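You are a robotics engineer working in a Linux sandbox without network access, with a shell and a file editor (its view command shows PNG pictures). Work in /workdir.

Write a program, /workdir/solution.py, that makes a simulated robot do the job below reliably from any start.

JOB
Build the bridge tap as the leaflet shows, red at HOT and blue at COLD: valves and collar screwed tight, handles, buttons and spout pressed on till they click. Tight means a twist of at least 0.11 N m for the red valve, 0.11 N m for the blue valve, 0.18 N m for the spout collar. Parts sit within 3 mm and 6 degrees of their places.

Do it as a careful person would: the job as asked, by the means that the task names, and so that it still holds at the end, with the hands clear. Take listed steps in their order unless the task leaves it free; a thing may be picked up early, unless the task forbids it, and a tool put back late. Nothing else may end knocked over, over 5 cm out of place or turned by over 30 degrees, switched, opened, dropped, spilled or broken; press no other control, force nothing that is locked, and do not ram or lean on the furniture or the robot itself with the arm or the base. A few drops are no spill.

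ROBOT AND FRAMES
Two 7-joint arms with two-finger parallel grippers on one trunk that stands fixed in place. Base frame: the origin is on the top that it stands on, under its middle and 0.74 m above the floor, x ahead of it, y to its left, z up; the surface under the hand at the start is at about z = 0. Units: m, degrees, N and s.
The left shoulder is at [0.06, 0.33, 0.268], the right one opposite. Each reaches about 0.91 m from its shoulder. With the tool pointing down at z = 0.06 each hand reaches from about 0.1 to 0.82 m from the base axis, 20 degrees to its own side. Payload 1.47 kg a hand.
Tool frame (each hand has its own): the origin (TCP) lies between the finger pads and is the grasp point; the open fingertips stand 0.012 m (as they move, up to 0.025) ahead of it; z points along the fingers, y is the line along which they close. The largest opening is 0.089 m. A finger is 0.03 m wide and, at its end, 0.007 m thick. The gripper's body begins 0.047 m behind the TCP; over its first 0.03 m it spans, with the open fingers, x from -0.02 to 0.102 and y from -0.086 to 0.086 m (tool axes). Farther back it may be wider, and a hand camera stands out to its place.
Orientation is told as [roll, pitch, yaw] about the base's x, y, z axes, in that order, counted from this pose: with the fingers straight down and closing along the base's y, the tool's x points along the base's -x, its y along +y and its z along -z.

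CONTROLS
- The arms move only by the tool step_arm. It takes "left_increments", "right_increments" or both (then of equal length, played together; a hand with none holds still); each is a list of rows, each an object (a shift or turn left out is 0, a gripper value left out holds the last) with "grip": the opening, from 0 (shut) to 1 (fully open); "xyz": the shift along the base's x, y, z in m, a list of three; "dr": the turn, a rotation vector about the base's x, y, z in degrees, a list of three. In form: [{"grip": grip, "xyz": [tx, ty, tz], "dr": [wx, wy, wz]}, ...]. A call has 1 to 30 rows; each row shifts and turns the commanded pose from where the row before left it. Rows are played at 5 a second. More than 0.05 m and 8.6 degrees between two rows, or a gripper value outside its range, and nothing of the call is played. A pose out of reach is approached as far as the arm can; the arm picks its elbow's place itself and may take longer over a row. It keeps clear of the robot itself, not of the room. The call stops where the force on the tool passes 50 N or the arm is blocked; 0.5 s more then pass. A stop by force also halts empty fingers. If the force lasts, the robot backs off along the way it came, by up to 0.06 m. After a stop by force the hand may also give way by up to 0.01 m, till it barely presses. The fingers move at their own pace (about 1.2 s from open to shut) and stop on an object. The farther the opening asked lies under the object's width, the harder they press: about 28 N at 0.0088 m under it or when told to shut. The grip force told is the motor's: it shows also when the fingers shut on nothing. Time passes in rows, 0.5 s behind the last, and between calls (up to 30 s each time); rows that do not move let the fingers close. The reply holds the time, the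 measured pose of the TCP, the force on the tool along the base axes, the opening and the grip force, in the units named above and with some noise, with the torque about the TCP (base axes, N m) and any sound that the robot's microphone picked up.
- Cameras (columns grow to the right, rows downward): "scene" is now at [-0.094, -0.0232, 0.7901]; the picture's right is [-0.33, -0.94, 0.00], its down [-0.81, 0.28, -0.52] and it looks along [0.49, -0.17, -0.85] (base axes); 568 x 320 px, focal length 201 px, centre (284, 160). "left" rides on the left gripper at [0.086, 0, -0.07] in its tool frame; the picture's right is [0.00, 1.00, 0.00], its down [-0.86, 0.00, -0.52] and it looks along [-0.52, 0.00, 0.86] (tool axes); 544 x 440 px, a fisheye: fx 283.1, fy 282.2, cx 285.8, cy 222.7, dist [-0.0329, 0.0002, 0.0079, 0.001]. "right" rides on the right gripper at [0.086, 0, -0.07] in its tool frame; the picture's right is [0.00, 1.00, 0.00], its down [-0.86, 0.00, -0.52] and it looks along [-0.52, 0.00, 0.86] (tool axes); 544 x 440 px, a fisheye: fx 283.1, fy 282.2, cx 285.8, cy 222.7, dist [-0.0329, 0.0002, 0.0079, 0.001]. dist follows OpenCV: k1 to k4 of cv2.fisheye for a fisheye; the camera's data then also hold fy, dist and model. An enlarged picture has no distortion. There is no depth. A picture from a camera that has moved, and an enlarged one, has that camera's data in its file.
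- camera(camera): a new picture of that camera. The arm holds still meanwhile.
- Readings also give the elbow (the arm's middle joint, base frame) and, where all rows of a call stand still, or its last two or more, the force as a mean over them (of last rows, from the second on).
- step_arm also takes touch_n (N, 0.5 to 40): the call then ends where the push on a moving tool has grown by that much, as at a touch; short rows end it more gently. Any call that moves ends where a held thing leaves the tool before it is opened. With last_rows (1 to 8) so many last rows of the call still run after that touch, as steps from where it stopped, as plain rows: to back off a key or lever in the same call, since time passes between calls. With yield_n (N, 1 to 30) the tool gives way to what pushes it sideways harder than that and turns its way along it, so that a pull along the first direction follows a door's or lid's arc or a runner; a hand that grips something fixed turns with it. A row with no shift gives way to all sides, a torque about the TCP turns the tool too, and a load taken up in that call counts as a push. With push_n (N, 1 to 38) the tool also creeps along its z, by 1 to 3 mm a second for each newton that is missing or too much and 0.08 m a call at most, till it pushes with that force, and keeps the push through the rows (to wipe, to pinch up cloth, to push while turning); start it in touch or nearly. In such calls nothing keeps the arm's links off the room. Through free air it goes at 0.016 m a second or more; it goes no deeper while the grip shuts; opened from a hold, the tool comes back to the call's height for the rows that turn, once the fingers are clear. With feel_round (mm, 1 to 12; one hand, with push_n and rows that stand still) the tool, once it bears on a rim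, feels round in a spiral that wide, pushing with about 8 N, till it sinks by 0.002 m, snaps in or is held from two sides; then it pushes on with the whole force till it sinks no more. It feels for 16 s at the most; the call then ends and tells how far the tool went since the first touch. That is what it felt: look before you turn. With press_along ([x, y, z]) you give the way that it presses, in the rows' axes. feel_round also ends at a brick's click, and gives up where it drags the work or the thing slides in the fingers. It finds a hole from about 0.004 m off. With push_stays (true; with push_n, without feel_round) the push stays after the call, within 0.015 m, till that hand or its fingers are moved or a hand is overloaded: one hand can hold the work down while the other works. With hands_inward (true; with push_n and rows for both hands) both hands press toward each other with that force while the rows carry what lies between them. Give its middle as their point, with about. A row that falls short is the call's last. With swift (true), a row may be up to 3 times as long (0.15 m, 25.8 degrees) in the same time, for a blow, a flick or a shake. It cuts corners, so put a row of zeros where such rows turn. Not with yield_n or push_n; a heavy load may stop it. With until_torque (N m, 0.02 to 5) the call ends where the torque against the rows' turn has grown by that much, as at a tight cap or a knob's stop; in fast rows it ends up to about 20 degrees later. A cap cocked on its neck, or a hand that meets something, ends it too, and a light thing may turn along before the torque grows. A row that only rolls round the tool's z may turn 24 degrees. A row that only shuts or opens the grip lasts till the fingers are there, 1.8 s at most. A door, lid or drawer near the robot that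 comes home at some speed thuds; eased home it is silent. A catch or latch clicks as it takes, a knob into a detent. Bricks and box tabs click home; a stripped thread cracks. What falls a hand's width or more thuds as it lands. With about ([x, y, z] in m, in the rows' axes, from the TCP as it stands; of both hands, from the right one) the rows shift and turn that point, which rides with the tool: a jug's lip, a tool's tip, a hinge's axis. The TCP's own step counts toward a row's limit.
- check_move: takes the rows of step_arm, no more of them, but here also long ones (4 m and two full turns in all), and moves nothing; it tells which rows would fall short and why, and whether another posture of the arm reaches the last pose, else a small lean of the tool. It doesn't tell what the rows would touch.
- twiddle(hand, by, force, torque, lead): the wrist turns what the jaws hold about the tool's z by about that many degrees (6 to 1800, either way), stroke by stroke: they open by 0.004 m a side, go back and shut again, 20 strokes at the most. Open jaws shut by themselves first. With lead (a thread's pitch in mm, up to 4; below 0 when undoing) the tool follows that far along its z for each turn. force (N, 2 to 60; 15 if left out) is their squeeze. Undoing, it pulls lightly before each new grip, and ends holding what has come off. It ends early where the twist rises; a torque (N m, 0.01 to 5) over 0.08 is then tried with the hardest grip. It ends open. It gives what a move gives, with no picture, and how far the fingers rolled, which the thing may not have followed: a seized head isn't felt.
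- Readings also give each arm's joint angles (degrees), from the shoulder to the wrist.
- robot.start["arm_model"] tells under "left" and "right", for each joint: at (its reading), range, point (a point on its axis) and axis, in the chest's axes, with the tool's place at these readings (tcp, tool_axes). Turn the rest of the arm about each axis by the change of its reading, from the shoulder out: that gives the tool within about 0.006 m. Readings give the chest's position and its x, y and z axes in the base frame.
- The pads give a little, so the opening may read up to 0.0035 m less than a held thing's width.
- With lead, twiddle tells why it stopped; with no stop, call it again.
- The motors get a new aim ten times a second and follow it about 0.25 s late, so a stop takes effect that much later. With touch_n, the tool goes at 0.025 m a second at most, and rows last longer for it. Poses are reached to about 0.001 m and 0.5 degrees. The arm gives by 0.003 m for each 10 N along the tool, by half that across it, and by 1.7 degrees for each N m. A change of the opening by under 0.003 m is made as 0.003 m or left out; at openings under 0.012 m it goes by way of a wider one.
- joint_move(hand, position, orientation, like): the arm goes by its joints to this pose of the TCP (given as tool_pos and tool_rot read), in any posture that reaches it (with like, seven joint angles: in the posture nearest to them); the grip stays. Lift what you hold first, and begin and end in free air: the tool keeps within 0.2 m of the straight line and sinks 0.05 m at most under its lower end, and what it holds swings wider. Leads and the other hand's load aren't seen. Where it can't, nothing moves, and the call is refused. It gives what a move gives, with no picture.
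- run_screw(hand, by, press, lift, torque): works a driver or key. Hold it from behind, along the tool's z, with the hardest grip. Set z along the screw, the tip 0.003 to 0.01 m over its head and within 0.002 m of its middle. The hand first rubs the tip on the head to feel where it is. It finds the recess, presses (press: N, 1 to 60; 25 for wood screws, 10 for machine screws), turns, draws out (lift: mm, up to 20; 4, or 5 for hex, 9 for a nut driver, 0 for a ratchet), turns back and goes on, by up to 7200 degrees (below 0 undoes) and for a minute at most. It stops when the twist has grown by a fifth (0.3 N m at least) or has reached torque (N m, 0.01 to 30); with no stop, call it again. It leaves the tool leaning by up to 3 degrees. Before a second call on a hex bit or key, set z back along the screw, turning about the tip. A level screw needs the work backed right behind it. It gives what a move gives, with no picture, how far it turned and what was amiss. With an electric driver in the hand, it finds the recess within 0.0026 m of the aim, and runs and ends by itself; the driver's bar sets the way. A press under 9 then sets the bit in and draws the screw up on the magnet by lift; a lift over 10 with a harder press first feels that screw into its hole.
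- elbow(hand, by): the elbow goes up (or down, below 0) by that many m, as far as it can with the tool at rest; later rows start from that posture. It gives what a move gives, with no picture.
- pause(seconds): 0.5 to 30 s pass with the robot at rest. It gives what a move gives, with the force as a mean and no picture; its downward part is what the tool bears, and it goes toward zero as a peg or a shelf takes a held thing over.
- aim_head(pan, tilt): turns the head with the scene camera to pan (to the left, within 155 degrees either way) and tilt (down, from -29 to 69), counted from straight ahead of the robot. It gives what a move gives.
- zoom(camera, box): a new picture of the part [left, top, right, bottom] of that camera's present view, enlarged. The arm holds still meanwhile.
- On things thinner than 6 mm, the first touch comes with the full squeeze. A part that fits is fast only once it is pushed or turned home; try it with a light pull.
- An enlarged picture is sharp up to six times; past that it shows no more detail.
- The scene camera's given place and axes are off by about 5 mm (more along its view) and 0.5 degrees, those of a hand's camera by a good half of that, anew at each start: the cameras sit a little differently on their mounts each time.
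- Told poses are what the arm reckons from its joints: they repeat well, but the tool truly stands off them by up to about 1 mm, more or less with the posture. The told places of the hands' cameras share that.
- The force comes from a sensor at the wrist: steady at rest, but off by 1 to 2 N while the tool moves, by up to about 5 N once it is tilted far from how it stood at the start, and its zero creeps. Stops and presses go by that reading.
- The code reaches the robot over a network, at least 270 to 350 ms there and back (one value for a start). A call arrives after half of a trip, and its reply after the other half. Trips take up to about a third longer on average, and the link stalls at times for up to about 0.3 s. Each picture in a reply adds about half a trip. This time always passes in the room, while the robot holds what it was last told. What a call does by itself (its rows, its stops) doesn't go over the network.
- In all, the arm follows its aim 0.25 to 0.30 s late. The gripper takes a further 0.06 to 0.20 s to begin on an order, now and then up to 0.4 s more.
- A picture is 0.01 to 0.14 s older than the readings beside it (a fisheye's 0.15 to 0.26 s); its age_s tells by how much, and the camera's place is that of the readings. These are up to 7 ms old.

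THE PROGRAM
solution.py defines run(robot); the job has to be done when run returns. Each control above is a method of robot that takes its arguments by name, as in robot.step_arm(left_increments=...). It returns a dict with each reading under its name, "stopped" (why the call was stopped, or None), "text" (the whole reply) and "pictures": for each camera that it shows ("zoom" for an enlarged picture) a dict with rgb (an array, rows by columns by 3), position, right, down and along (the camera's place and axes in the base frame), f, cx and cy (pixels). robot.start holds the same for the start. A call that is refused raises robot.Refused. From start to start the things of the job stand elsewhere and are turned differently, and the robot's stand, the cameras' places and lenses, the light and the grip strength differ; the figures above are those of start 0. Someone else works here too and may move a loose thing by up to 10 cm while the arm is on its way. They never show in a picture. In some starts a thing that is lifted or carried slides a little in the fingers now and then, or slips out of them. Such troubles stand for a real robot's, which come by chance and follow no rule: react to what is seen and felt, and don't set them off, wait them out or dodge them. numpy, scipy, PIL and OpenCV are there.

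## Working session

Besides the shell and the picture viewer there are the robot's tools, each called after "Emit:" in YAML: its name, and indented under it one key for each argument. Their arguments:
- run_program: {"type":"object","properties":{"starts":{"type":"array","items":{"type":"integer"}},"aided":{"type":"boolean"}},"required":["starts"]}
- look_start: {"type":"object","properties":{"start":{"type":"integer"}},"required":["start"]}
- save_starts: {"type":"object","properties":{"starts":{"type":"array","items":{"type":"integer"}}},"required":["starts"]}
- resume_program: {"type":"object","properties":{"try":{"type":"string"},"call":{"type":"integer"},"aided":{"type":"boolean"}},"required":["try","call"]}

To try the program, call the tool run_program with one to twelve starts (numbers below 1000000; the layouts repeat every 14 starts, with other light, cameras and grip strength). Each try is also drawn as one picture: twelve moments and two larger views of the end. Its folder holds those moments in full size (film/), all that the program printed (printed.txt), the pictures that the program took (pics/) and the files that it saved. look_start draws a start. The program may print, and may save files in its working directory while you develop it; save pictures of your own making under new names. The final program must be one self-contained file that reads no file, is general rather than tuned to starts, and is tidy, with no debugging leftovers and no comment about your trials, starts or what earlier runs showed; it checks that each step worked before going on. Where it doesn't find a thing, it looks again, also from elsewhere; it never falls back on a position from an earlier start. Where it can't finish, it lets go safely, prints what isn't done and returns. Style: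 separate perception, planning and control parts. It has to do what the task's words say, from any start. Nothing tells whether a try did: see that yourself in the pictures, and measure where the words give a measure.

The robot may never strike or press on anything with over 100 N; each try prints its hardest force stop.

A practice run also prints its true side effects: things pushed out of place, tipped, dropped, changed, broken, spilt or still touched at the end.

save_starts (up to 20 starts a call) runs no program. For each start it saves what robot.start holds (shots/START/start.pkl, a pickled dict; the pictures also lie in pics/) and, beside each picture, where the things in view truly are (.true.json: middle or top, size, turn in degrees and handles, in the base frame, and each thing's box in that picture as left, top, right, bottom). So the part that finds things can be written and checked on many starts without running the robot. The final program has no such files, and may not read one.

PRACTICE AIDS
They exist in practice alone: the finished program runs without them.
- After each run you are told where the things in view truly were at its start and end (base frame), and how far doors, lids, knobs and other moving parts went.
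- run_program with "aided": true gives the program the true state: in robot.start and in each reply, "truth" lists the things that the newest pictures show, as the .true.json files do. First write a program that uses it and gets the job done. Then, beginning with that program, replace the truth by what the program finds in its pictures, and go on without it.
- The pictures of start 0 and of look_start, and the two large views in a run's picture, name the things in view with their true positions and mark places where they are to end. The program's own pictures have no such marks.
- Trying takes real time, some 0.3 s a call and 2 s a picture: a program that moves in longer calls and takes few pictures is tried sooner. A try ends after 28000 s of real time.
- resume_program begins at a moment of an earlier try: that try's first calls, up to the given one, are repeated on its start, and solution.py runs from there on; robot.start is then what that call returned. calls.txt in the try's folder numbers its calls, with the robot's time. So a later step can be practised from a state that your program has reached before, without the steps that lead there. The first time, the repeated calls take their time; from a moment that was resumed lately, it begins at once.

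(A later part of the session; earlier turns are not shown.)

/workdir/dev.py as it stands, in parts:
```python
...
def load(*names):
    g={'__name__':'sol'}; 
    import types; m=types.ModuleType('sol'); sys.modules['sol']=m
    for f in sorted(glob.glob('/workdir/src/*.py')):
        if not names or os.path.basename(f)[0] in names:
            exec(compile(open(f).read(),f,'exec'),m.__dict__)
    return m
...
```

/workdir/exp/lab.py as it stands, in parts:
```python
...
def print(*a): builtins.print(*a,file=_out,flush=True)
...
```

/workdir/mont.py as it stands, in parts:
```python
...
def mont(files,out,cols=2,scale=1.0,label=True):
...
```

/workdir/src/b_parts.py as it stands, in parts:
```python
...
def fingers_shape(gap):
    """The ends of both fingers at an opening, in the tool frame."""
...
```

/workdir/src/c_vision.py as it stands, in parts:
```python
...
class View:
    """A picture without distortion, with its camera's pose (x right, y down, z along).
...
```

```bash
cd /workdir && cat src/e_arm.py src/f_plan.py
```

```text
# ======================================================================
# PLANNING
# ======================================================================

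def screws(points, axes, degrees):
    """The motions (n x 7 x 4 x 4) that turn by these angles about the joints' axes."""
    R = Rotation.from_rotvec((axes * np.radians(degrees)[..., None]).reshape(-1, 3)).as_matrix()
    T = np.tile(np.eye(4), degrees.shape + (1, 1))
    T[..., :3, :3] = R.reshape(degrees.shape + (3, 3))
    T[..., :3, 3] = points - (T[..., :3, :3] @ points[..., None])[..., 0]
    return T


class Arm:
    """The kinematics of one arm. A posture is a row of seven joint angles in degrees."""

    def __init__(self, model, chest):
        self.points = apply(chest, model["point"])
        self.axes = unit(np.array(model["axis"]) @ chest[:3, :3].T)
        self.home = chest @ pose(model["tcp"], axes_from(model["tool_axes"][2], model["tool_axes"][0]))
        back = self.frames(-np.array([model["at"]]))[0]
        self.points = np.array([apply(T, p) for T, p in zip(back, self.points)])
        self.axes = np.array([T[:3, :3] @ a for T, a in zip(back, self.axes)])
        self.home = back[7] @ self.home
        self.low, self.high = np.array(model["range"]).T
        self.shoulder = self.points[0]
        self.sense = np.sign(self.axes[0, 2])
        mirror = (1, -np.sign(self.shoulder[1]), 1)
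        links = [(link, beads(np.multiply(a, mirror), np.multiply(b, mirror), r)) for link, a, b, r in LINK_COVER]
        self.link = np.concatenate([np.full(len(spheres), link) for link, spheres in links])
        self.cover = np.vstack([spheres for _, spheres in links]) + np.r_[self.shoulder, 0]

    def frames(self, Q):
        """For each posture, the motion of each link away from the all-zero posture."""
        steps = screws(self.points, self.axes, np.asarray(Q, float))
        F = [np.tile(np.eye(4), (len(Q), 1, 1))]
        for k in range(7):
            F.append(F[-1] @ steps[:, k])
        return np.stack(F, 1)

    def tool(self, Q):
        return self.frames(Q)[:, 7] @ self.home

    def slack(self, Q):
        """How far the joint nearest to one of its limits is from it."""
        return np.minimum(Q - self.low, self.high - Q).min(-1)

    def strain(self, Q):
        """A measure of how awkward postures are: near a limit or a dead point, or far from elbow-up."""
        ease = np.linalg.svd(self.jacobian(Q)[1], compute_uv=False)[:, -1]
        return (np.maximum(1 - self.slack(Q) / 30, 0) ** 2 * 2 + np.maximum(1 - ease / 0.08, 0) ** 2 * 4
                + (Q[:, 2] / 120) ** 2 + (Q[:, 4] / 240) ** 2)

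    def spheres(self, posture, gap):
        """The cover of the whole arm and its gripper."""
        F, hand = self.frames([posture]), hand_cover(gap)
        hand = hand[(hand[:, 3] > 0.009) | (np.arange(len(hand)) % 4 == 0)]
        return np.vstack([place_cover(F, self.cover, self.link)[0],
                          np.c_[apply(F[0, 7] @ self.home, hand[:, :3]), hand[:, 3]]])

    def jacobian(self, Q):
        F = self.frames(Q)
        T = F[:, 7] @ self.home
        axes = (F[:, :7, :3, :3] @ self.axes[..., None])[..., 0]
        points = (F[:, :7, :3, :3] @ self.points[..., None])[..., 0] + F[:, :7, :3, 3]
        return T, np.concatenate([np.cross(axes, T[:, None, :3, 3] - points), 0.3 * axes], 2).transpose(0, 2, 1)

    def solve(self, goals, Q, rounds=30, ease=0.0):
        """Postures near Q that put the tool at the goals, and which of them do.

        With ease, the spare freedom is used to draw the joints away from their limits.
        """
        Q = np.array(Q, float)
        goals = np.broadcast_to(goals, (len(Q), 4, 4))
        for step in range(rounds + 1):
            T, J = self.jacobian(Q)
            turn = Rotation.from_matrix(goals[:, :3, :3] @ T[:, :3, :3].transpose(0, 2, 1)).as_rotvec()
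            error = np.c_[goals[:, :3, 3] - T[:, :3, 3], 0.3 * turn]
            size = np.linalg.norm(error, axis=1)
            if step == rounds or (not ease and size.max() < 1e-4):
                return Q, size < 5e-4
            push = np.clip(self.low + 25 - Q, 0, 30) - np.clip(Q - self.high + 25, 0, 30)
            push = np.radians(push) * (ease if step < rounds - 6 else 0)
            damping = (1e-5 + 0.05 * size ** 2)[:, None, None] * np.eye(6)
            rest = error[..., None] - J @ push[..., None]
            Jt = J.transpose(0, 2, 1)
            move = np.degrees(push + (Jt @ np.linalg.solve(J @ Jt + damping, rest))[..., 0])
            Q += move / np.maximum(1, np.abs(move).max(1, keepdims=True) / 25)
            if ease:
                Q[:, ::2] = wrap(Q[:, ::2])
                Q[:, 1::2] = np.clip(Q[:, 1::2], self.low[1::2], self.high[1::2])

    def seeds(self, goal):
        """Elbow-up postures that face the goal, to start the search from."""
        towards = heading(goal[:3, 3] - 0.2 * goal[:3, 2] - self.shoulder)
        near = apart(goal[:3, 3], self.shoulder) < 0.42
        wrists = ((0, 60), (90, 60), (-90, 60), (170, -50), (-170, -50), (0, -30))
        Q = np.array([[self.sense * (towards + swing), -35 if near else 10, -self.sense * swing,
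                       150 if near else 110, roll, bend, 0]
                      for swing in (0, -50, 50) for roll, bend in wrists], float)
        T = self.tool(Q)
        twist = np.arctan2(T[:, :3, 1] @ goal[:3, 0], T[:, :3, 0] @ goal[:3, 0])
        Q[:, 6] = np.degrees(twist) * np.sign(self.axes[6] @ self.home[:3, 2])
        Q[:, ::2] = wrap(Q[:, ::2])
        return Q


# Capsules that cover the right arm in its all-zero posture: link, both ends and radius,
# in mm from the shoulder. The left arm is its mirror image.
LINK_COVER = (
    (0, (0, 0, -250), (0, 0, -110), 52), (0, (0, 0, -275), (0, 0, -275), 66), (0, (-60, 0, -235), (-85, 0, -235), 30),
    (1, (0, 0, -100), (0, 0, -20), 51), (1, (0, -14, 0), (0, 30, 0), 53),
    (2, (0, 72, -5), (0, 72, 110), 51), (2, (0, 60, 110), (0, 0, 110), 50), (2, (0, 0, 110), (0, 0, 180), 47),
    (3, (0, 0, 180), (10, 10, 245), 46), (3, (10, 10, 245), (52, 25, 293), 47), (3, (52, 25, 293), (52, -40, 293), 49),
    (4, (52, -66, 293), (-22, -66, 372), 49), (4, (-22, -60, 372), (-22, -5, 378), 47),
    (4, (-25, 0, 378), (-25, 0, 480), 42),
    (5, (-25, -3, 480), (-25, -52, 565), 39), (5, (-25, -52, 565), (-25, -54, 640), 39),
    (6, (-25, -15, 635), (-25, 15, 635), 42), (6, (-25, 0, 640), (-101, 0, 632), 43),
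    (6, (-60, 0, 662), (-60, 0, 662), 43), (6, (-101, 0, 635), (-101, 0, 745), 41))


def beads(start, end, radius, spacing=0.7):
    """Spheres (x, y, z, radius in m) along a capsule that is given in mm."""
    count = 1 + int(np.ceil(np.linalg.norm(np.subtract(end, start)) / (radius * spacing)))
    return np.c_[np.linspace(start, end, count), np.full(count, radius)] * MM


def hand_cover(gap):
    """Spheres that cover the gripper at an opening, in the tool frame."""
    half, tip = gap / 2 / MM, fingertip(gap) / MM
    swing = np.arcsin((half - 9) / 55) + 0.4
    capsules = [((89, 0, -79), (89, 0, -79), 23), ((75, 0, -90), (40, 0, -115), 10),
                ((-46, 0, -82), (-46, 0, -98), 22), ((0, -14, -112), (0, 14, -112), 38),
                ((0, -42, -146), (0, 42, -146), 15), ((0, -18, -82), (0, 18, -82), 33),
                ((0, -26, -62), (0, 26, -62), 23)]
    for side in (-1, 1):
        knee = (0, side * (35 + 44 * np.sin(swing)), -91 + 44 * np.cos(swing))
        capsules += [((x, side * (half + 3.5), tip - 3.8), (x, side * (half + 3.5), tip - 30), 4.0)
                     for x in (-12.5, -4, 4, 12.5)]
        capsules += [((0, side * (half + 6), tip - 19), (0, side * (half + 10), tip - 44), 9.5),
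                     ((0, side * (half + 12), tip - 48), knee, 14), (knee, (0, side * 35, -91), 13)]
    return np.vstack([beads(*capsule, spacing=1.4) for capsule in capsules])


def place_cover(frames, cover, link):
    """The spheres of a cover (n x m x 4) for n sets of link motions."""
    spheres = np.tile(cover, (len(frames), 1, 1))
    for k in np.unique(link):
        F = frames[:, k]
        spheres[:, link == k, :3] = cover[link == k, :3] @ F[:, :3, :3].transpose(0, 2, 1) + F[:, None, :3, 3]
    return spheres


def between(a, b):
    """For each set of spheres in a, the least distance to the spheres b (one set, or one for each)."""
    p, q = a[..., :3], np.swapaxes(b[..., :3], -1, -2)
    squares = (p ** 2).sum(-1)[..., None] + (q ** 2).sum(-2)[..., None, :] - 2 * p @ q
    return (np.sqrt(np.abs(squares)) - a[..., 3:] - b[..., None, :, 3]).min((-1, -2))


# Roughly how far the arm's end moves for each degree of each joint.
JOINT_SWEEP = np.radians([0.55, 0.55, 0.45, 0.5, 0.25, 0.28, 0.1])


class Obstacles:
    """Rounded boxes to keep clear of."""

    def __init__(self, blocks):
        places, halves, corners = (np.array(column) for column in zip(*blocks))
        self.centres, self.axes, self.halves, self.corners = places[:, :3, 3], places[:, :3, :3], halves, corners
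        self.radii = np.linalg.norm(halves, axis=1) + corners

    def clearance(self, spheres, far=0.04):
        """How far each sphere is from the nearest box; far at the most."""
        flat = spheres.reshape(-1, 4)
        i, k = np.nonzero(cdist(flat[:, :3], self.centres) < flat[:, 3:] + self.radii + far)
        q = np.abs(np.einsum("ni,nij->nj", flat[i, :3] - self.centres[k], self.axes[k])) - self.halves[k]
        side = np.hypot(*np.maximum(q[:, :2], 0).T) + np.minimum(q[:, :2].max(1), 0) - self.corners[k]
        gap = np.hypot(np.maximum(side, 0), np.maximum(q[:, 2], 0)) + np.minimum(np.maximum(side, q[:, 2]), 0)
        least = np.full(len(flat), far)
        np.minimum.at(least, i, gap - flat[i, 3])
        return least.reshape(spheres.shape[:-1])


class Table:
    """The table top: x runs towards the wall behind it."""

    def __init__(self, place, depth, width):
        self.place, self.half = place, np.array([depth, width]) / 2

    def inside(self, points):
        """How far points are within the table's edges."""
        return (self.half - np.abs(apply(inverse(self.place), points)[..., :2])).min(-1)

    def cells(self, spacing):
        """Points spread evenly over the top."""
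        x, y = (np.arange(spacing - half, half - spacing / 2, spacing) for half in self.half)
        return apply(self.place, np.stack(np.meshgrid(x, y, [0.0]), -1).reshape(-1, 3))

    def blocks(self):
        """The top itself, the wall behind it and whatever stands at its ends."""
        x, y = self.half
        return [(self.place @ pose(centre), half, 0.0) for centre, half in (
            ((0, 0, -0.5), (2, 2, 0.5)), ((x + 0.48, 0, 1), (0.5, 2, 1)),
            ((0, y + 0.52, 0), (2, 0.5, 0.25)), ((0, -y - 0.52, 0), (2, 0.5, 0.25)))]


def blocks_of(things):
    return [(thing.place @ place, half, corner) for thing in things for place, half, corner in thing.kind.shape.blocks]


def cover_of(shape, place):
    """Spheres around a shape that stands at this pose."""
    spheres = []
    for T, half, corner in shape.blocks:
        radius, length = np.hypot(*half[:2]) + corner, max(half[2] - corner / 2, 0)
        ends = apply(place @ T, [UP * length, -UP * length]) / MM
        spheres.append(beads(*ends, 1.12 * radius / MM, spacing=1.5))
    return np.vstack(spheres)


class Space:
    """The free space of one arm while the other stands still. Clearances are net of safety margins.

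    Elbow and hand stay above floor, for as long as it is not known what stands on the table.
    """

    def __init__(self, arm, other, blocks, gap, load=None, floor=-1.0):
        self.arm, self.obstacles, self.other, self.floor = arm, Obstacles(blocks + MAST.blocks), other, floor
        self.hand = hand_cover(gap) if load is None else np.vstack([hand_cover(gap), load])
        self.hand_margin = np.where(self.hand[:, 2] > -0.035, 0.001, 0.004)
        self.link = np.r_[arm.link, np.full(len(self.hand), 7)]
        self.cover = np.vstack([arm.cover, np.c_[apply(arm.home, self.hand[:, :3]), self.hand[:, 3]]])
        self.margin = np.r_[np.full(len(arm.link), 0.01), self.hand_margin]
        self.bulky = (self.cover[:, 3] > 0.009) | (np.arange(len(self.link)) % 4 == 0)

    def hand_clearance(self, tools):
        """The clearance of the gripper alone at these tool poses."""
        spheres = np.tile(self.hand, (len(tools), 1, 1))
        spheres[..., :3] = self.hand[:, :3] @ tools[:, :3, :3].transpose(0, 2, 1) + tools[:, None, :3, 3]
        fixed = np.vstack([self.other, self.arm.cover[self.arm.link == 0]])
        return np.minimum((self.obstacles.clearance(spheres) - self.hand_margin).min(1),
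                          between(spheres, fixed) - 0.005)

    def clearance(self, Q):
        spheres = place_cover(self.arm.frames(Q), self.cover, self.link)
        moving = self.link >= 2
        least = (self.obstacles.clearance(spheres[:, moving]) - self.margin[moving]).min(1)
        least = np.minimum(least, between(spheres[:, moving & self.bulky], self.other) - 0.008)
        least = np.minimum(least, (spheres[..., 2] - spheres[..., 3])[:, self.link >= 3].min(1) - self.floor)
        for outer, inner in ((7, (0, 1, 2, 3, 4)), (6, (0, 1, 2)), (5, (0, 1)), (4, (0,))):
            a, b = spheres[:, (self.link == outer) & self.bulky], spheres[:, np.isin(self.link, inner)]
            least = np.minimum(least, between(a, b) - 0.005)
        return least

    def passable(self, a, b, need):
        """Whether the joints can go straight from one posture to another."""
        count = 2 + int(np.abs(b - a) @ JOINT_SWEEP / 0.02)
        return all((self.clearance(np.linspace(a, b, count)[k::3]) >= need).all() for k in range(min(3, count)))

    def route(self, start, goal, rng):
        """Postures from start to goal between which the joints can go straight, or None."""
        need = min(0.015, self.clearance(np.array([start, goal])).min() - 0.002)
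        tools = self.arm.tool(np.array([start, goal]))
        for height in (0.0, 0.2, 0.3, 0.4):
            lifted = np.array([raised(T, max(0.0, height - T[2, 3])) for T in tools])
            via, reached = self.arm.solve(lifted, [start, goal])
            way = [start, via[0], via[1], goal]
            if reached.all() and self.arm.slack(via).min() > 2 and all(
                    self.passable(a, b, need) for a, b in zip(way, way[1:])):
                return self.shortened(way, need)
        return self.explore(start, goal, need, rng)

    def explore(self, start, goal, need, rng):
        """Grows a tree of postures from either end till the two meet."""
        low = np.maximum(np.minimum(start, goal) - 50, self.arm.low + 5)
        high = np.minimum(np.maximum(start, goal) + 50, self.arm.high - 5)
        trees = ([[start]], [[goal]])
        for turn in range(240):
            mine, theirs = trees[turn % 2], trees[1 - turn % 2]
            aim = rng.uniform(low, high)
            way = min(mine, key=lambda w: np.abs(w[-1] - aim) @ JOINT_SWEEP)
            step = way[-1] + (aim - way[-1]) * rng.uniform(0.15, 0.8)
            if not self.passable(way[-1], step, need):
                continue
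            mine.append(way + [step])
            for back in sorted(theirs, key=lambda w: np.abs(w[-1] - step) @ JOINT_SWEEP)[:2]:
                if self.passable(step, back[-1], need):
                    whole = mine[-1] + back[::-1]
                    return self.shortened(whole[::-1] if turn % 2 else whole, need)
        return None

    def shortened(self, way, need):
        short, at = [way[0]], 0
        while at < len(way) - 1:
            at = next(k for k in range(len(way) - 1, at, -1) if k == at + 1 or self.passable(way[at], way[k], need))
            short.append(way[at])
        return short

    def postures(self, chains, now):
        """For chains of tool poses (n x m x 4 x 4), the best posture to begin each with, and its cost."""
        chains = np.asarray(chains)
        costs, best = np.full(len(chains), np.inf), np.zeros((len(chains), 7))
        roomy = self.hand_clearance(chains.reshape(-1, 4, 4)).reshape(len(chains), -1).min(1) > 0
        near = np.linalg.norm(chains[:, :, :3, 3] - 0.25 * chains[:, :, :3, 2] - self.arm.shoulder, axis=2).max(1) < 0.76
        live = np.flatnonzero(roomy & near)
        if len(live) == 0:
            return best, costs
        seeds = [np.vstack([now, self.arm.seeds(chains[i, 0])]) for i in live]
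        owner = np.repeat(live, len(seeds[0]))
        first, good = self.arm.solve(chains[owner, 0], np.vstack(seeds), rounds=24, ease=0.3)
        Q, cost = first, np.abs(first - now) @ JOINT_SWEEP * 0.25
        for k in range(chains.shape[1]):
            if k:
                before = Q
                Q, good = self.arm.solve(chains[owner, k], Q, rounds=8)
                good &= np.abs(Q - before)[:, :6].max(1) < 35
            good &= self.arm.slack(Q) > 6
            first, Q, cost, owner = first[good], Q[good], cost[good], owner[good]
            if len(Q) == 0:
                return best, costs
            cost += self.arm.strain(Q) / chains.shape[1]
            room = self.clearance(Q)
            cost += np.where(room > 0, 20 * np.maximum(0.015 - room, 0), np.inf) / chains.shape[1]
            first, Q, cost, owner = (a[room > 0] for a in (first, Q, cost, owner))
            if len(Q) == 0:
                return best, costs
        order = np.argsort(-cost)
        best[owner[order]], costs[owner[order]] = first[order], cost[order]
        return best, costs
```

```bash
cd /workdir && cat src/g_grasp.py src/g_look.py src/h_control.py exp/s1.py dev.py mock.py lay.py t1.py mont.py
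```

```text
HOVER = 0.05
PLAY = 0.012


@functools.lru_cache(maxsize=None)
def grasps_of(kind):
    """Tool poses in a part's frame, their costs, and for each the number of its direction."""
    hold, body = kind.hold, Obstacles(kind.shape.blocks)
    tip, palm = fingertip(hold.width), hand_cover(hold.width)
    palm = palm[palm[:, 2] < -0.04]
    anchors = hold.line[[len(hold.line) // 2]] if len(hold.line) < 40 else hold.line[12::12]
    corners = np.array([(x, 0, z) for x in (-0.0125, 0.0125) for z in (tip - 0.0038, tip - 0.036)])
    found = []
    for way, (azimuth, tilt) in enumerate(itertools.product(hold.azimuths, range(-165, 181, 15))):
        about, options = turned(UP, azimuth), []
        line = hold.line if len(hold.line) > 40 else apply(about, hold.line)
        for anchor, x, depth in itertools.product(anchors, (0, -5, 5, -10, 10), (4, 6, 8.5, 12, 16, 22)):
            G = pose(anchor, about[:3, :3] @ TOOL_DOWN @ spin((0, 1, 0), tilt)) @ pose((x * MM, 0, depth * MM - tip))
            on = apply(inverse(G), line)
            on = on[(np.abs(on[:, 0]) < 0.0135) & (on[:, 2] < tip - 0.002) & (on[:, 2] > tip - 0.036)]
            if len(on) >= hold.cover and apply(G, corners)[:, 2].min() - 0.0038 >= hold.floor:
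                edge = max(0.0, on[:, 2].mean() - tip + 0.008) + 0.3 * abs(on[:, 0].mean())
                options.append((1 - min(len(on), 24) / min(len(line), 24) + 60 * edge + 0.002 * depth, way, G))
        options = [option for option in sorted(options, key=lambda option: option[0])
                   if body.clearance(np.c_[apply(option[2], palm[:, :3]), palm[:, 3]]).min() > 0.002]
        found += options[:6]
    costs, ways, poses = (np.array(column) for column in zip(*found))
    return poses, costs, ways


def approach(tools, height=HOVER):
    """Chains of poses that come straight down to these."""
    return np.array([[raised(T, height), raised(T, height / 2), T] for T in tools])


def picks(space, thing):
    """The grasps of a thing that leave the gripper clear, one for each direction, best first."""
    grasps, costs, ways = grasps_of(thing.kind)
    tools = thing.place @ grasps
    costs = costs + 2.5 * (1 + tools[:, 2, 2]) + 8 * tools[:, 2, 1] ** 2
    index = np.flatnonzero((tools[:, 2, 2] < -0.45) & (np.abs(tools[:, 2, 1]) < 0.3))
    for height in (0, HOVER / 2, HOVER):
        room = space.hand_clearance(pose(UP * height) @ tools[index])
        costs[index] += 60 * np.maximum(0.004 - room, 0)
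        index = index[room > 0]
        if len(index) == 0:
            return []
    index = index[np.argsort(costs[index])]
    index = index[np.sort(np.unique(ways[index], return_index=True)[1])]
    return [(costs[i], grasps[i]) for i in index]


MOUNT = pose((0.086, 0, -0.07), axes_from((-0.5172, 0, 0.8559), (0, 1, 0)))


def in_sight(camera, spheres, obstacles, cells):
    """Which points of the table a hand's camera would see from a pose."""
    eye, local = camera[:3, 3], apply(inverse(camera), cells)
    seen = (np.abs(local[:, :2]).max(1) < 0.85 * local[:, 2]) & ~blocked(eye, unit(cells - eye), spheres)
    share = np.array([0.03, 0.06, 0.1, 0.15, 0.21])[:, None, None] / eye[2]
    along = np.pad(cells[seen] * (1 - share) + eye * share, ((0, 0), (0, 0), (0, 1)), constant_values=0.008)
    seen[seen] = (obstacles.clearance(along, 0.001) > 0).all(0)
    return seen


def best_lookout(space, now, table, cells, interest):
    """The posture from which a hand sees most of what is of interest: its gain, itself and the cells seen."""
    eyes = table.cells(0.14) + UP * 0.5
    eyes = eyes[np.linalg.norm(eyes - space.arm.shoulder, axis=1) < 0.55]
    cameras = np.array([pose(eye, axes_from(-UP, level(turn))) for eye in eyes for turn in range(0, 360, 45)])
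    tools, gripper = cameras @ inverse(MOUNT), space.hand[space.hand[:, 3] > 0.009]
    gains = np.array([interest @ in_sight(camera, np.vstack([np.c_[apply(tool, gripper[:, :3]), gripper[:, 3]],
                                                             space.other]), space.obstacles, cells)
                      for camera, tool in zip(cameras, tools)])
    gains[space.hand_clearance(tools) < 0.01] = 0
    best = (0.0, None, None)
    for batch in np.array_split(np.argsort(-gains), max(1, len(gains) // 24)):
        if gains[batch[0]] * 0.85 <= best[0]:
            break
        for camera, posture, cost in zip(cameras[batch], *space.postures(tools[batch, None], now)):
            if np.isfinite(cost):
                body = np.vstack([space.arm.spheres(posture, 0.08), space.other])
                seen = in_sight(camera, body, space.obstacles, cells)
                best = max(best, (interest @ seen / (1 + 0.1 * cost), posture, seen), key=lambda found: found[0])
    return best


# ======================================================================
# CONTROL
# ======================================================================

FULL_GAP = 0.0888


def camera_pose(picture):
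    return pose(picture["position"], axes_from(picture["along"], picture["right"]))


class Link:
    """The line to the robot; it keeps the newest readings."""

    def __init__(self, robot):
        self.robot, self.readings = robot, dict(robot.start)
        self.hands = [Hand(self, side) for side in HANDS]

    def call(self, name, **arguments):
        try:
            reply = getattr(self.robot, name)(**arguments)
        except self.robot.Refused as refusal:
            raise Refusal(f"{name} was refused: {refusal}") from None
        self.readings.update(reply)
        return reply


class Hand:
    """One arm with its gripper and its camera."""

    def __init__(self, link, side):
        self.link, self.side = link, side
        start = link.robot.start
        self.arm = Arm(start["arm_model"][side], pose(start["chest position"], np.transpose(start["chest axes"])))
        self.lens = start["pictures"][side]
        self.told_mount = inverse(self.tool) @ camera_pose(self.lens)
        self.mount = self.told_mount

    def reading(self, name):
        return np.array(self.link.readings[f"{self.side}_{name}"], float)

    @property
    def tool(self):
        turn = Rotation.from_euler("xyz", self.reading("tool_rot"), degrees=True)
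        return pose(self.reading("tool_pos"), turn.as_matrix() @ TOOL_DOWN)

    @property
    def joints(self):
        return self.reading("joint angles")

    @property
    def gap(self):
        return float(self.reading("finger_gap"))

    @property
    def force(self):
        return self.reading("contact_force")

    @property
    def other(self):
        return next(hand for hand in self.link.hands if hand is not self)

    @property
    def spheres(self):
        return self.arm.spheres(self.joints, self.gap)

    def play(self, rows, **options):
        return self.link.call("step_arm", **{f"{self.side}_increments": rows}, **options)

    def rows_to(self, goal, stride):
        step = difference(goal, self.tool)
        turn = np.degrees(step[3:])
        count = int(np.clip(np.ceil(max(np.linalg.norm(step[:3]) / stride, np.linalg.norm(turn) / 8)), 1, 28))
        return [{"xyz": (step[:3] / count).tolist(), "dr": (turn / count).tolist()}] * count

    def glide(self, goal, stride=0.02, **options):
        """Moves the tool straight to a pose."""
        return self.play(self.rows_to(goal, stride), **options)

    def grip(self, gap):
        return self.play([{"grip": float(np.clip(gap / FULL_GAP, 0, 1))}])

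    def swing(self, posture, goal=None):
        """Goes by the joints to a posture; goal is the tool's exact pose there."""
        goal = self.arm.tool([posture])[0] if goal is None else goal
        turn = Rotation.from_matrix(goal[:3, :3] @ TOOL_DOWN).as_euler("xyz", degrees=True)
        return self.link.call("joint_move", hand=self.side, position=goal[:3, 3].tolist(),
                              orientation=turn.tolist(), like=[float(q) for q in posture])

    def follow(self, route, goal=None):
        """Follows a route in hops so short that the joints go straight."""
        hops = []
        for a, b in zip(route, route[1:]):
            count = int(np.ceil(np.abs(b - a) @ JOINT_SWEEP / 0.9 + 1e-6))
            hops += list(np.linspace(a, b, count + 1)[1:])
        for index, posture in enumerate(hops):
            reply = self.swing(posture, goal if index == len(hops) - 1 else None)
            if reply["stopped"]:
                raise Trouble(f"the {self.side} arm was stopped: {reply['stopped']}")

    def pixel_of(self, point):
        """Where a point is in the fisheye picture."""
        x, y, z = apply(inverse(self.tool @ self.mount), point)
        off = np.arctan2(np.hypot(x, y), z)
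        bent = off * (1 + sum(k * off ** (2 * n + 2) for n, k in enumerate(self.lens["dist"])))
        return np.array([self.lens["cx"], self.lens["cy"]]) + self.lens["f"] * bent * unit([x, y])

    def zoom(self, centre, half):
        """An enlarged view of a square of the fisheye picture."""
        centre = np.clip(centre, half, np.array(self.lens["rgb"].shape[1::-1]) - half)
        box = [int(v) for v in np.r_[centre - half, centre + half]]
        picture = self.link.call("zoom", camera=self.side, box=box)["pictures"]["zoom"]
        tool, own = camera_pose(picture) @ inverse(self.told_mount), self.spheres
        own = own[np.linalg.norm(own[:, :3] - apply(tool, (0, 0, 0.01)), axis=1) > 0.04 + 0.3 * self.gap]
        return View(picture, tool @ self.mount, np.vstack([own, self.other.spheres]),
                    [(fingers_shape(self.gap), tool)])

    def look(self, point, radius):
        """An enlarged view of what is within a radius of a point."""
        distance = np.linalg.norm(point - (self.tool @ self.mount)[:3, 3])
        return self.zoom(self.pixel_of(point), np.clip(self.lens["f"] * np.arctan(radius / distance), 40, 170))

    def look_about(self):
        """Four views that together show most of what the camera can."""
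        centre, half = np.array([self.lens["cx"], self.lens["cy"]]), 0.35 * self.lens["f"]
        return [self.zoom(centre + 0.97 * half * np.array(corner), half)
                for corner in itertools.product((-1, 1), (-1, 1))]


import pickle,time
def run(robot):
    link=Link(robot); p=robot.start['pictures']['scene']; rng=np.random.default_rng(0); log=[]
    table=find_table(View(p,camera_pose(p),np.vstack([h.spheres for h in link.hands])))
    cells=table.cells(0.035); interest=np.exp(-(np.linalg.norm(cells-(0.25,-0.15,0),axis=1)/0.7)**2)
    def keep(tag,h,v): log.append(dict(tag=tag,hand=h.side,rgb=v.rgb,f=v.f,cx=v.centre[0]+.5,cy=v.centre[1]+.5,tool=v.camera@inverse(h.mount),mount=h.mount,gap=h.gap,body=v.body,q=h.joints))
    for k,h in enumerate(link.hands*2):
        t=time.process_time(); sp=Space(h.arm,h.other.spheres,table.blocks(),h.gap,floor=0.27)
        gain,q,seen=best_lookout(sp,h.joints,table,cells,interest); route=sp.route(h.joints,q,rng)
        print(h.side,round(gain/interest.sum(),2),np.round(q),(h.arm.tool([q])[0]@MOUNT)[:3,3].round(2),len(route),'%.1fs'%(time.process_time()-t))
        h.follow(route); h.play([{}]); interest=interest*np.where(seen,0.1,1)
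        for v in h.look_about(): keep('tile%d'%k,h,v)
        if k<2:
            for gap in (FULL_GAP,0.03,0):
                h.grip(gap); h.play([{}]); keep('finger',h,h.look(apply(h.tool,(0,0,0.005)),0.03+gap/2))
            h.grip(0)
    pickle.dump(dict(log=log,table=(table.place,table.half)),open('log.pkl','wb'))
import glob,pickle,numpy as np,cv2,sys,os
def load(*names):
    g={'__name__':'sol'}; 
    import types; m=types.ModuleType('sol'); sys.modules['sol']=m
    for f in sorted(glob.glob('/workdir/src/*.py')):
        if not names or os.path.basename(f)[0] in names:
            exec(compile(open(f).read(),f,'exec'),m.__dict__)
    return m
def told(p):
    T=np.eye(4);R=np.column_stack([p['right'],p['down'],p['along']]);u,_,v=np.linalg.svd(R);T[:3,:3]=u@v;T[:3,3]=p['position'];return T
from scipy.spatial.transform import Rotation as Rot
def tool(st,h):
    T=np.eye(4);T[:3,:3]=Rot.from_euler('xyz',st[h+'_tool_rot'],degrees=True).as_matrix()@np.diag([-1.,1,-1]);T[:3,3]=st[h+'_tool_pos'];return T
def draw(S,view,items,screens=(),gamma=1,scale=1):
    im=(255*(view.rgb[...,::-1]/255.)**gamma).astype(np.uint8).copy()
    if scale!=1: im=cv2.resize(im,None,fx=scale,fy=scale,interpolation=cv2.INTER_CUBIC)
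    for shape,T in items:
        i,px,n=S.contour(view,shape,T,screens,most=1500)
        for u in px: cv2.circle(im,tuple((((u+0.5)*scale-0.5)*16).astype(int)),10,(0,255,0),-1,cv2.LINE_AA,4)
    return im
"""kinematic mock of the robot for planner checks"""
import pickle,numpy as np,sys,types,os
from scipy.spatial.transform import Rotation as Rot
R0=np.diag([-1.,1,-1])
class Mock:
    class Refused(Exception): pass
    def __init__(s,S,n=1):
        s.S=S; s.start=pickle.load(open(f'/workdir/shots/{n}/start.pkl','rb')); s.st={k:v for k,v in s.start.items()}
        ch=S.pose(s.start['chest position'],np.array(s.start['chest axes']).T)
        s.A={h:S.Arm(s.start['arm_model'][h],ch) for h in S.HANDS}
    def set(s,h,q,T):
        s.st[h+'_joint angles']=list(q); s.st[h+'_tool_pos']=T[:3,3].tolist(); s.st[h+'_tool_rot']=Rot.from_matrix(T[:3,:3]@R0).as_euler('xyz',degrees=True).tolist()
        return dict(s.st)
    def joint_move(s,hand,position,orientation,like):
        return s.set(hand,like,s.S.pose(position,Rot.from_euler('xyz',orientation,degrees=True).as_matrix()@R0))
    def step_arm(s,left_increments=None,right_increments=None,**k):
        for h,rows in (('left',left_increments),('right',right_increments)):
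            for r in rows or []:
                T=s.S.pose(s.st[h+'_tool_pos'],Rot.from_euler('xyz',s.st[h+'_tool_rot'],degrees=True).as_matrix()@R0)
                T=s.S.nudged(T,np.r_[r.get('xyz',[0,0,0]),np.radians(r.get('dr',[0,0,0]))])
                q,ok=s.A[h].solve(T,[s.st[h+'_joint angles']]); s.set(h,q[0],T)
                if 'grip' in r: s.st[h+'_finger_gap']=max(r['grip']*0.0888,0.025)
        return dict(s.st)
    def zoom(s,**k): return {'pictures':{'zoom':s.start['pictures']['scene']},'text':'t:','stopped':None}
    def camera(s,camera): return {'truth':[],'pictures':{camera:s.start['pictures'][camera]},'text':'t:','stopped':None}
    def __getattr__(s,n): return lambda **k: dict(s.st)
if __name__=='__main__':
    os.makedirs('/tmp/mock',exist_ok=True); os.chdir('/tmp/mock')
    S=types.ModuleType('sol'); sys.modules['sol']=S; exec(compile(open('/workdir/solution.py').read(),'/workdir/solution.py','exec'),S.__dict__)
    try: S.run(Mock(S,int(sys.argv[1]) if len(sys.argv)>1 else 1))
    finally:
        if os.path.exists('out.txt'): print(open('out.txt').read()[-3000:]); os.remove('out.txt')
import json,glob,pickle
for s in range(14):
    T={}
    for f in glob.glob(f'shots/{s}/pics/*.true.json'):
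        for t in json.load(open(f))['things']:
            T[(t['name'],tuple(t.get('centre',t.get('top'))))]=t
    d=pickle.load(open(f'shots/{s}/start.pkl','rb'))
    print('---',s,d['left_tool_pos'],d['right_tool_pos'],d['head pan, tilt'],d['chest position'], d['pictures']['scene']['position'])
    for k,t in sorted(T.items()):
        print('  ',k[0],k[1],t['size'],t['yaw'],t['tilt'],t['foot_top_z'],{a:b for a,b in t.items() if a not in('name','centre','size','yaw','tilt','foot_top_z','box')})
from dev import *; from mont import mont
import time
S=load(); ims=[]
class R:
    def __init__(s,n): s.start=pickle.load(open(f'shots/{n}/start.pkl','rb'))
for n in [int(a) for a in sys.argv[1:]]:
    link=S.Link(R(n)); H=[S.Hand(link,h) for h in S.HANDS]
    body=np.vstack([h.arm.spheres(h.joints,h.gap) for h in H]); p=link.readings['pictures']['scene']
    v=S.View(p,S.camera_pose(p),body); t=time.time(); T=S.find_table(v)
    low=[]
    for h in H:
        sp=h.arm.spheres(h.joints,h.gap); k=np.r_[h.arm.link,np.full(len(sp)-len(h.arm.link),7)]>=3; low.append((sp[k,2]-sp[k,3]).min())
    print(n,T.place[:2,3].round(3),round(S.heading(T.place[:3,0]),1),T.half*2,'%.1fs'%(time.time()-t),np.round(low,3))
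    im=v.rgb[...,::-1].copy(); im[v.blind]//=2
    cv2.polylines(im,[v.project(S.apply(T.place,[(a*T.half[0],b*T.half[1],0) for a,b in((1,1),(1,-1),(-1,-1),(-1,1))])).astype(np.int32)],True,(0,0,255)); ims.append(im)
mont(ims[:9],'m.png',3,0.8)
import sys,cv2,numpy as np
def mont(files,out,cols=2,scale=1.0,label=True):
    ims=[cv2.imread(f) if isinstance(f,str) else f for f in files]
    ims=[cv2.resize(i,None,fx=scale,fy=scale,interpolation=cv2.INTER_CUBIC if scale>1 else cv2.INTER_AREA) for i in ims]
    h=max(i.shape[0] for i in ims);w=max(i.shape[1] for i in ims)
    rows=(len(ims)+cols-1)//cols
    M=np.zeros((rows*h,cols*w,3),np.uint8)
    for k,i in enumerate(ims):
        y,x=k//cols*h,k%cols*w
        M[y:y+i.shape[0],x:x+i.shape[1]]=i
        if label and isinstance(files[k],str): cv2.putText(M,files[k].split('/')[-1],(x+3,y+12),0,0.4,(0,255,255),1)
    cv2.imwrite(out,M)
if __name__=='__main__':
    mont(sys.argv[4:],sys.argv[1],int(sys.argv[2]),float(sys.argv[3]))
```

```bash
cd /workdir && cat > ds.py <<'EOF'
"""survey dataset helpers"""
from dev import *; import json
def truth(n):
    T={}
    for f in glob.glob(f'/workdir/shots/{n%14}/pics/*.true.json'):
        for t in json.load(open(f))['things']:
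            T[(t['name'],tuple(t.get('centre',t.get('top'))))]=t
    return list(T.values())
def logof(n,run='021'): return pickle.load(open(f'/workdir/runs/{run}_start{n}/log.pkl','rb'))
def view(S,e,mount=None):
    mount=e['mount'] if mount is None else mount
    return S.View(e,e['tool']@mount,e['body'],[(S.fingers_shape(e['gap']),e['tool'])])
EOF
ls runs/021_start16 runs/021_start14; cat runs/021_start14/printed.txt | tail -12; python3 - <<'EOF'
from ds import *; from mont import mont
L=logof(16)['log']
print([(e['tag'],e['hand'],e['rgb'].shape,round(e['f'])) for e in L])
ims=[e['rgb'][...,::-1] for e in L if e['tag'].startswith('tile')]
o=[0,2,4,6,1,3,5,7,8,10,12,14,9,11,13,15]
mont([ims[k] for k in o],'m.png',4,0.7)
for t in truth(16): print(t)
EOF
```

```text
runs/021_start14:
film
film.png
pics
printed.txt
solution.py

runs/021_start16:
calls.txt
film
film.png
log.pkl
pics
printed.txt
solution.py
Traceback (most recent call last):
  File "solution.py", line 1146, in run
    gain,q,seen=best_lookout(sp,h.joints,table,cells,interest); route=sp.route(h.joints,q,rng)
                                                                      ~~~~~~~~^^^^^^^^^^^^^^^^
  File "solution.py", line 852, in route
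    need = min(0.015, self.clearance(np.array([start, goal])).min() - 0.002)
                                     ~~~~~~~~^^^^^^^^^^^^^^^
ValueError: setting an array element with a sequence. The requested array has an inhomogeneous shape after 1 dimensions. The detected shape was (2,) + inhomogeneous part.
[('tile0', 'left', (544, 544, 3), 485), ('tile0', 'left', (544, 544, 3), 488), ('tile0', 'left', (544, 544, 3), 488), ('tile0', 'left', (544, 544, 3), 491), ('finger', 'left', (544, 544, 3), 302), ('finger', 'left', (544, 544, 3), 556), ('finger', 'left', (544, 544, 3), 882), ('tile1', 'right', (544, 544, 3), 485), ('tile1', 'right', (544, 544, 3), 488), ('tile1', 'right', (544, 544, 3), 488), ('tile1', 'right', (544, 544, 3), 491), ('finger', 'right', (544, 544, 3), 302), ('finger', 'right', (544, 544, 3), 562), ('finger', 'right', (544, 544, 3), 896), ('tile2', 'left', (544, 544, 3), 485), ('tile2', 'left', (544, 544, 3), 488), ('tile2', 'left', (544, 544, 3), 488), ('tile2', 'left', (544, 544, 3), 491), ('tile3', 'right', (544, 544, 3), 485), ('tile3', 'right', (544, 544, 3), 488), ('tile3', 'right', (544, 544, 3), 488), ('tile3', 'right', (544, 544, 3), 491)]
{'name': 'valve shroud', 'centre': [0.189, -0.573, 0.016], 'size': [0.037, 0.037, 0.031], 'yaw': 59.0, 'tilt': 0, 'foot_top_z': [0.0, 0.031], 'box': [12, 83, 38, 114]}
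{'name': 'valve shroud', 'centre': [0.388, -0.447, 0.016], 'size': [0.037, 0.037, 0.031], 'yaw': 158.0, 'tilt': 0, 'foot_top_z': [0.0, 0.031], 'box': [70, 167, 92, 191]}
{'name': 'nylon bush', 'centre': [0.188, -0.452, 0.013], 'size': [0.03, 0.03, 0.025], 'yaw': 63.0, 'tilt': 0, 'foot_top_z': [0.0, 0.025], 'box': [47, 71, 72, 96]}
{'name': 'red valve', 'centre': [0.12, 0.01, 0.012], 'size': [0.028, 0.024, 0.066], 'yaw': -49.0, 'tilt': 90, 'foot_top_z': [0.0, 0.024], 'box': [302, -14, 339, 22]}
{'name': 'cross handle', 'centre': [0.203, 0.194, 0.011], 'size': [0.059, 0.059, 0.022], 'yaw': 30.0, 'tilt': 0, 'foot_top_z': [0.0, 0.022], 'box': [413, 48, 454, 88]}
{'name': 'red index button', 'centre': [0.396, -0.056, 0.008], 'size': [0.019, 0.019, 0.016], 'yaw': 78.0, 'tilt': 0, 'foot_top_z': [0.0, 0.016], 'box': [269, 166, 281, 179]}
{'name': 'blue valve', 'centre': [0.18, 0.077, 0.012], 'size': [0.028, 0.024, 0.066], 'yaw': 78.0, 'tilt': 90, 'foot_top_z': [0.0, 0.024], 'box': [351, 20, 382, 65]}
{'name': 'cross handle', 'centre': [0.382, 0.031, 0.011], 'size': [0.059, 0.059, 0.022], 'yaw': 180.0, 'tilt': 0, 'foot_top_z': [0.0, 0.022], 'box': [310, 148, 348, 184]}
{'name': 'blue index button', 'centre': [0.28, -0.018, 0.008], 'size': [0.019, 0.019, 0.016], 'yaw': -91.0, 'tilt': 0, 'foot_top_z': [0.0, 0.016], 'box': [292, 96, 306, 108]}
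{'name': 'spout collar', 'centre': [0.307, -0.355, 0.013], 'size': [0.042, 0.042, 0.025], 'yaw': -40.0, 'tilt': 0, 'foot_top_z': [0.0, 0.025], 'box': [91, 121, 120, 150]}
{'name': 'swan neck spout', 'centre': [0.32, -0.667, 0.092], 'size': [0.027, 0.126, 0.168], 'yaw': 29.0, 'tilt': 2, 'foot_top_z': [0.006, 0.179], 'box': [-28, 145, 19, 200]}
{'name': 'spout block', 'centre': [0.309, -0.648, 0.02], 'size': [0.07, 0.12, 0.04], 'yaw': 29.0, 'tilt': 0, 'foot_top_z': [0.0, 0.04], 'box': [-3, 121, 42, 188]}
{'name': 'valve block', 'centre': [0.202, 0.005, 0.01], 'size': [0.11, 0.05, 0.02], 'yaw': -100.0, 'tilt': 0, 'foot_top_z': [0.0, 0.02], 'box': [274, 30, 360, 77]}
{'name': 'leaflet', 'centre': [0.57, -0.151, 0.133], 'size': [0.42, 0.193, 0.265], 'yaw': -92.0, 'tilt': 0, 'foot_top_z': [0.0, 0.265], 'box': [75, 210, 358, 395]}
```

View /workdir/m.png

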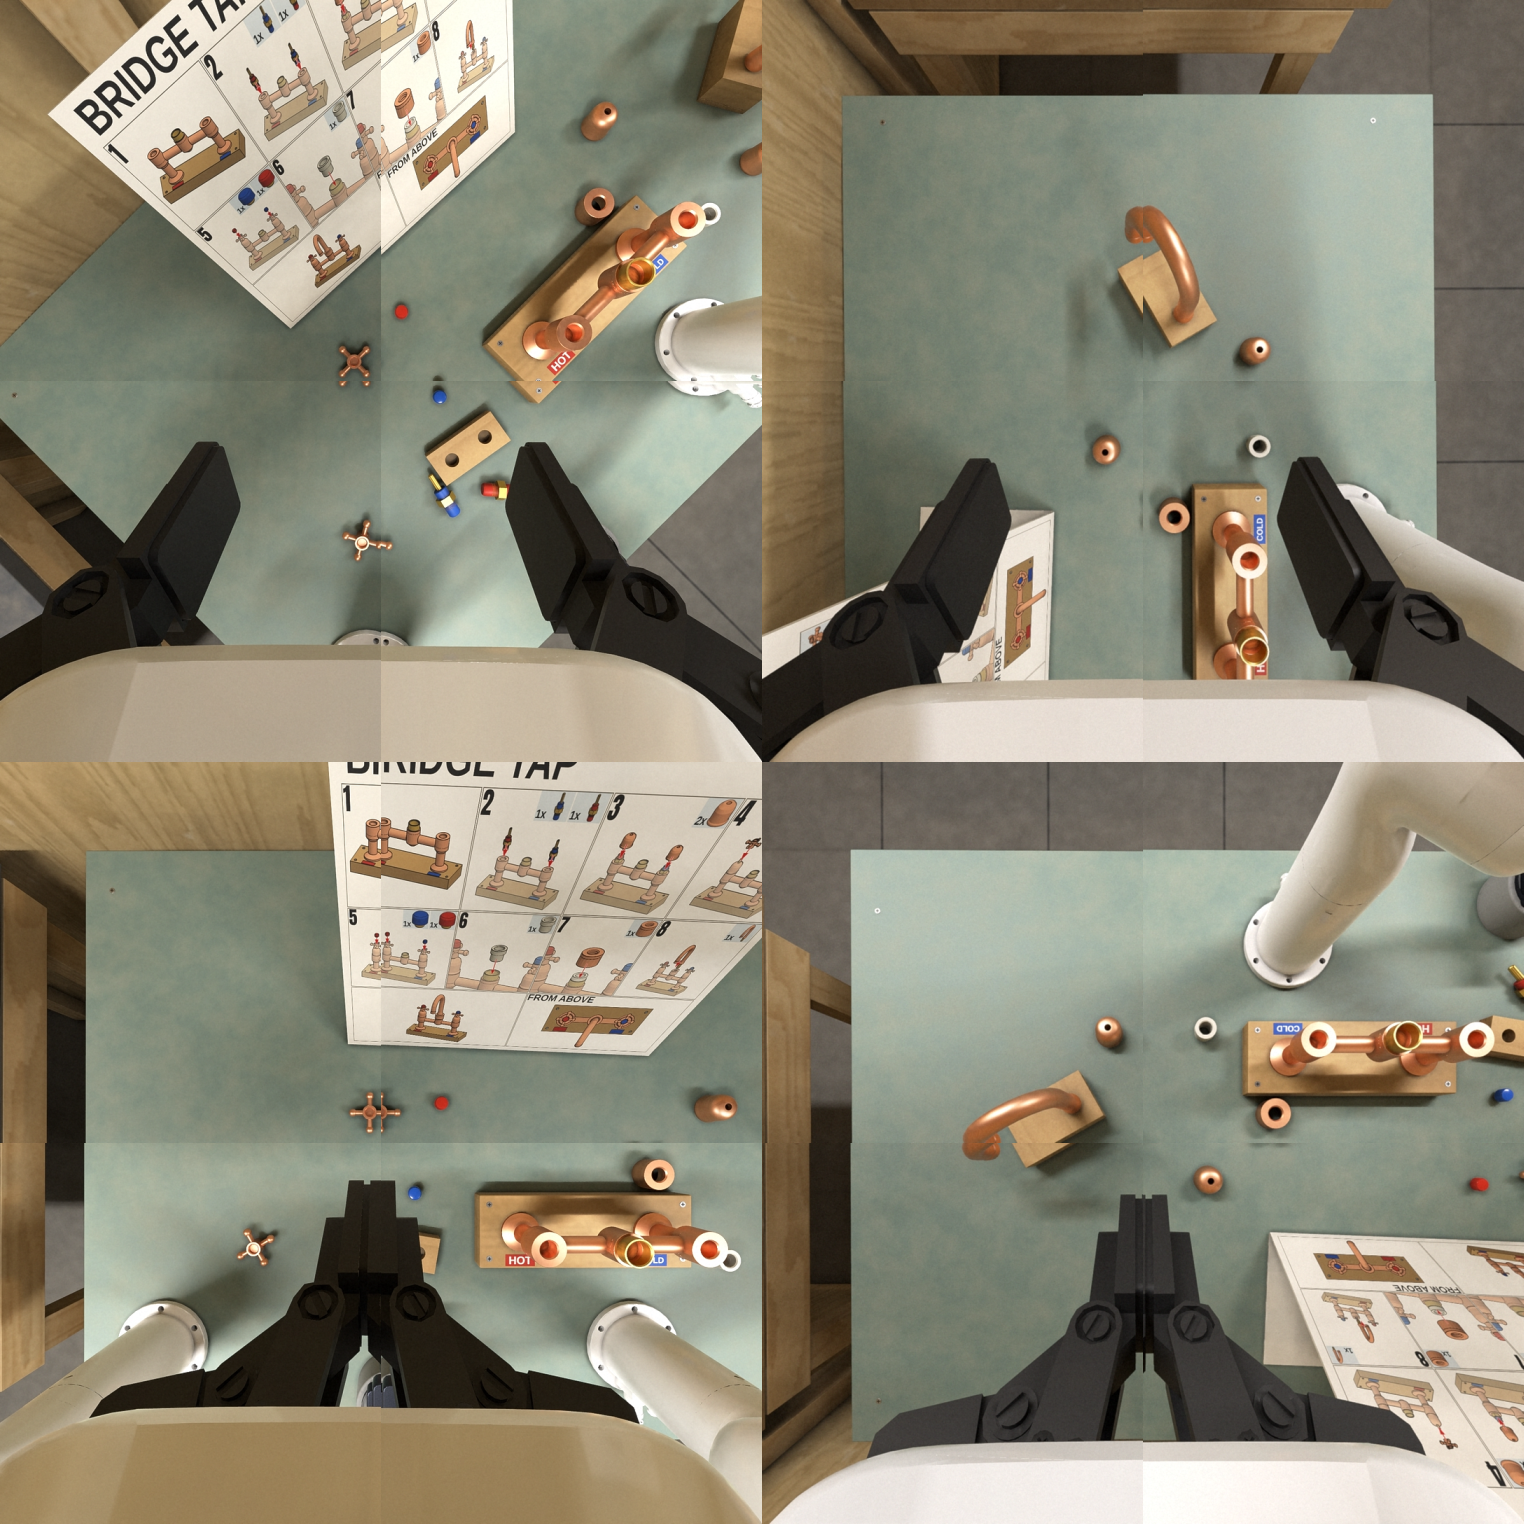

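```bash
cd /workdir && python3 - <<'EOF'
from ds import *; from mont import mont
ims=[]
for n in (17,18,19,20,21,22,23,24,25,29):
    L=logof(n)['log']
    for st in (0,1):
        t=[e['rgb'][...,::-1] for e in L if e['tag']=='tile%d'%st]
        ims.append(np.vstack([np.hstack([t[0],t[2]]),np.hstack([t[1],t[3]])])[:900])
mont(ims,'m.png',5,0.36)
EOF
```

```text
(no output)
```

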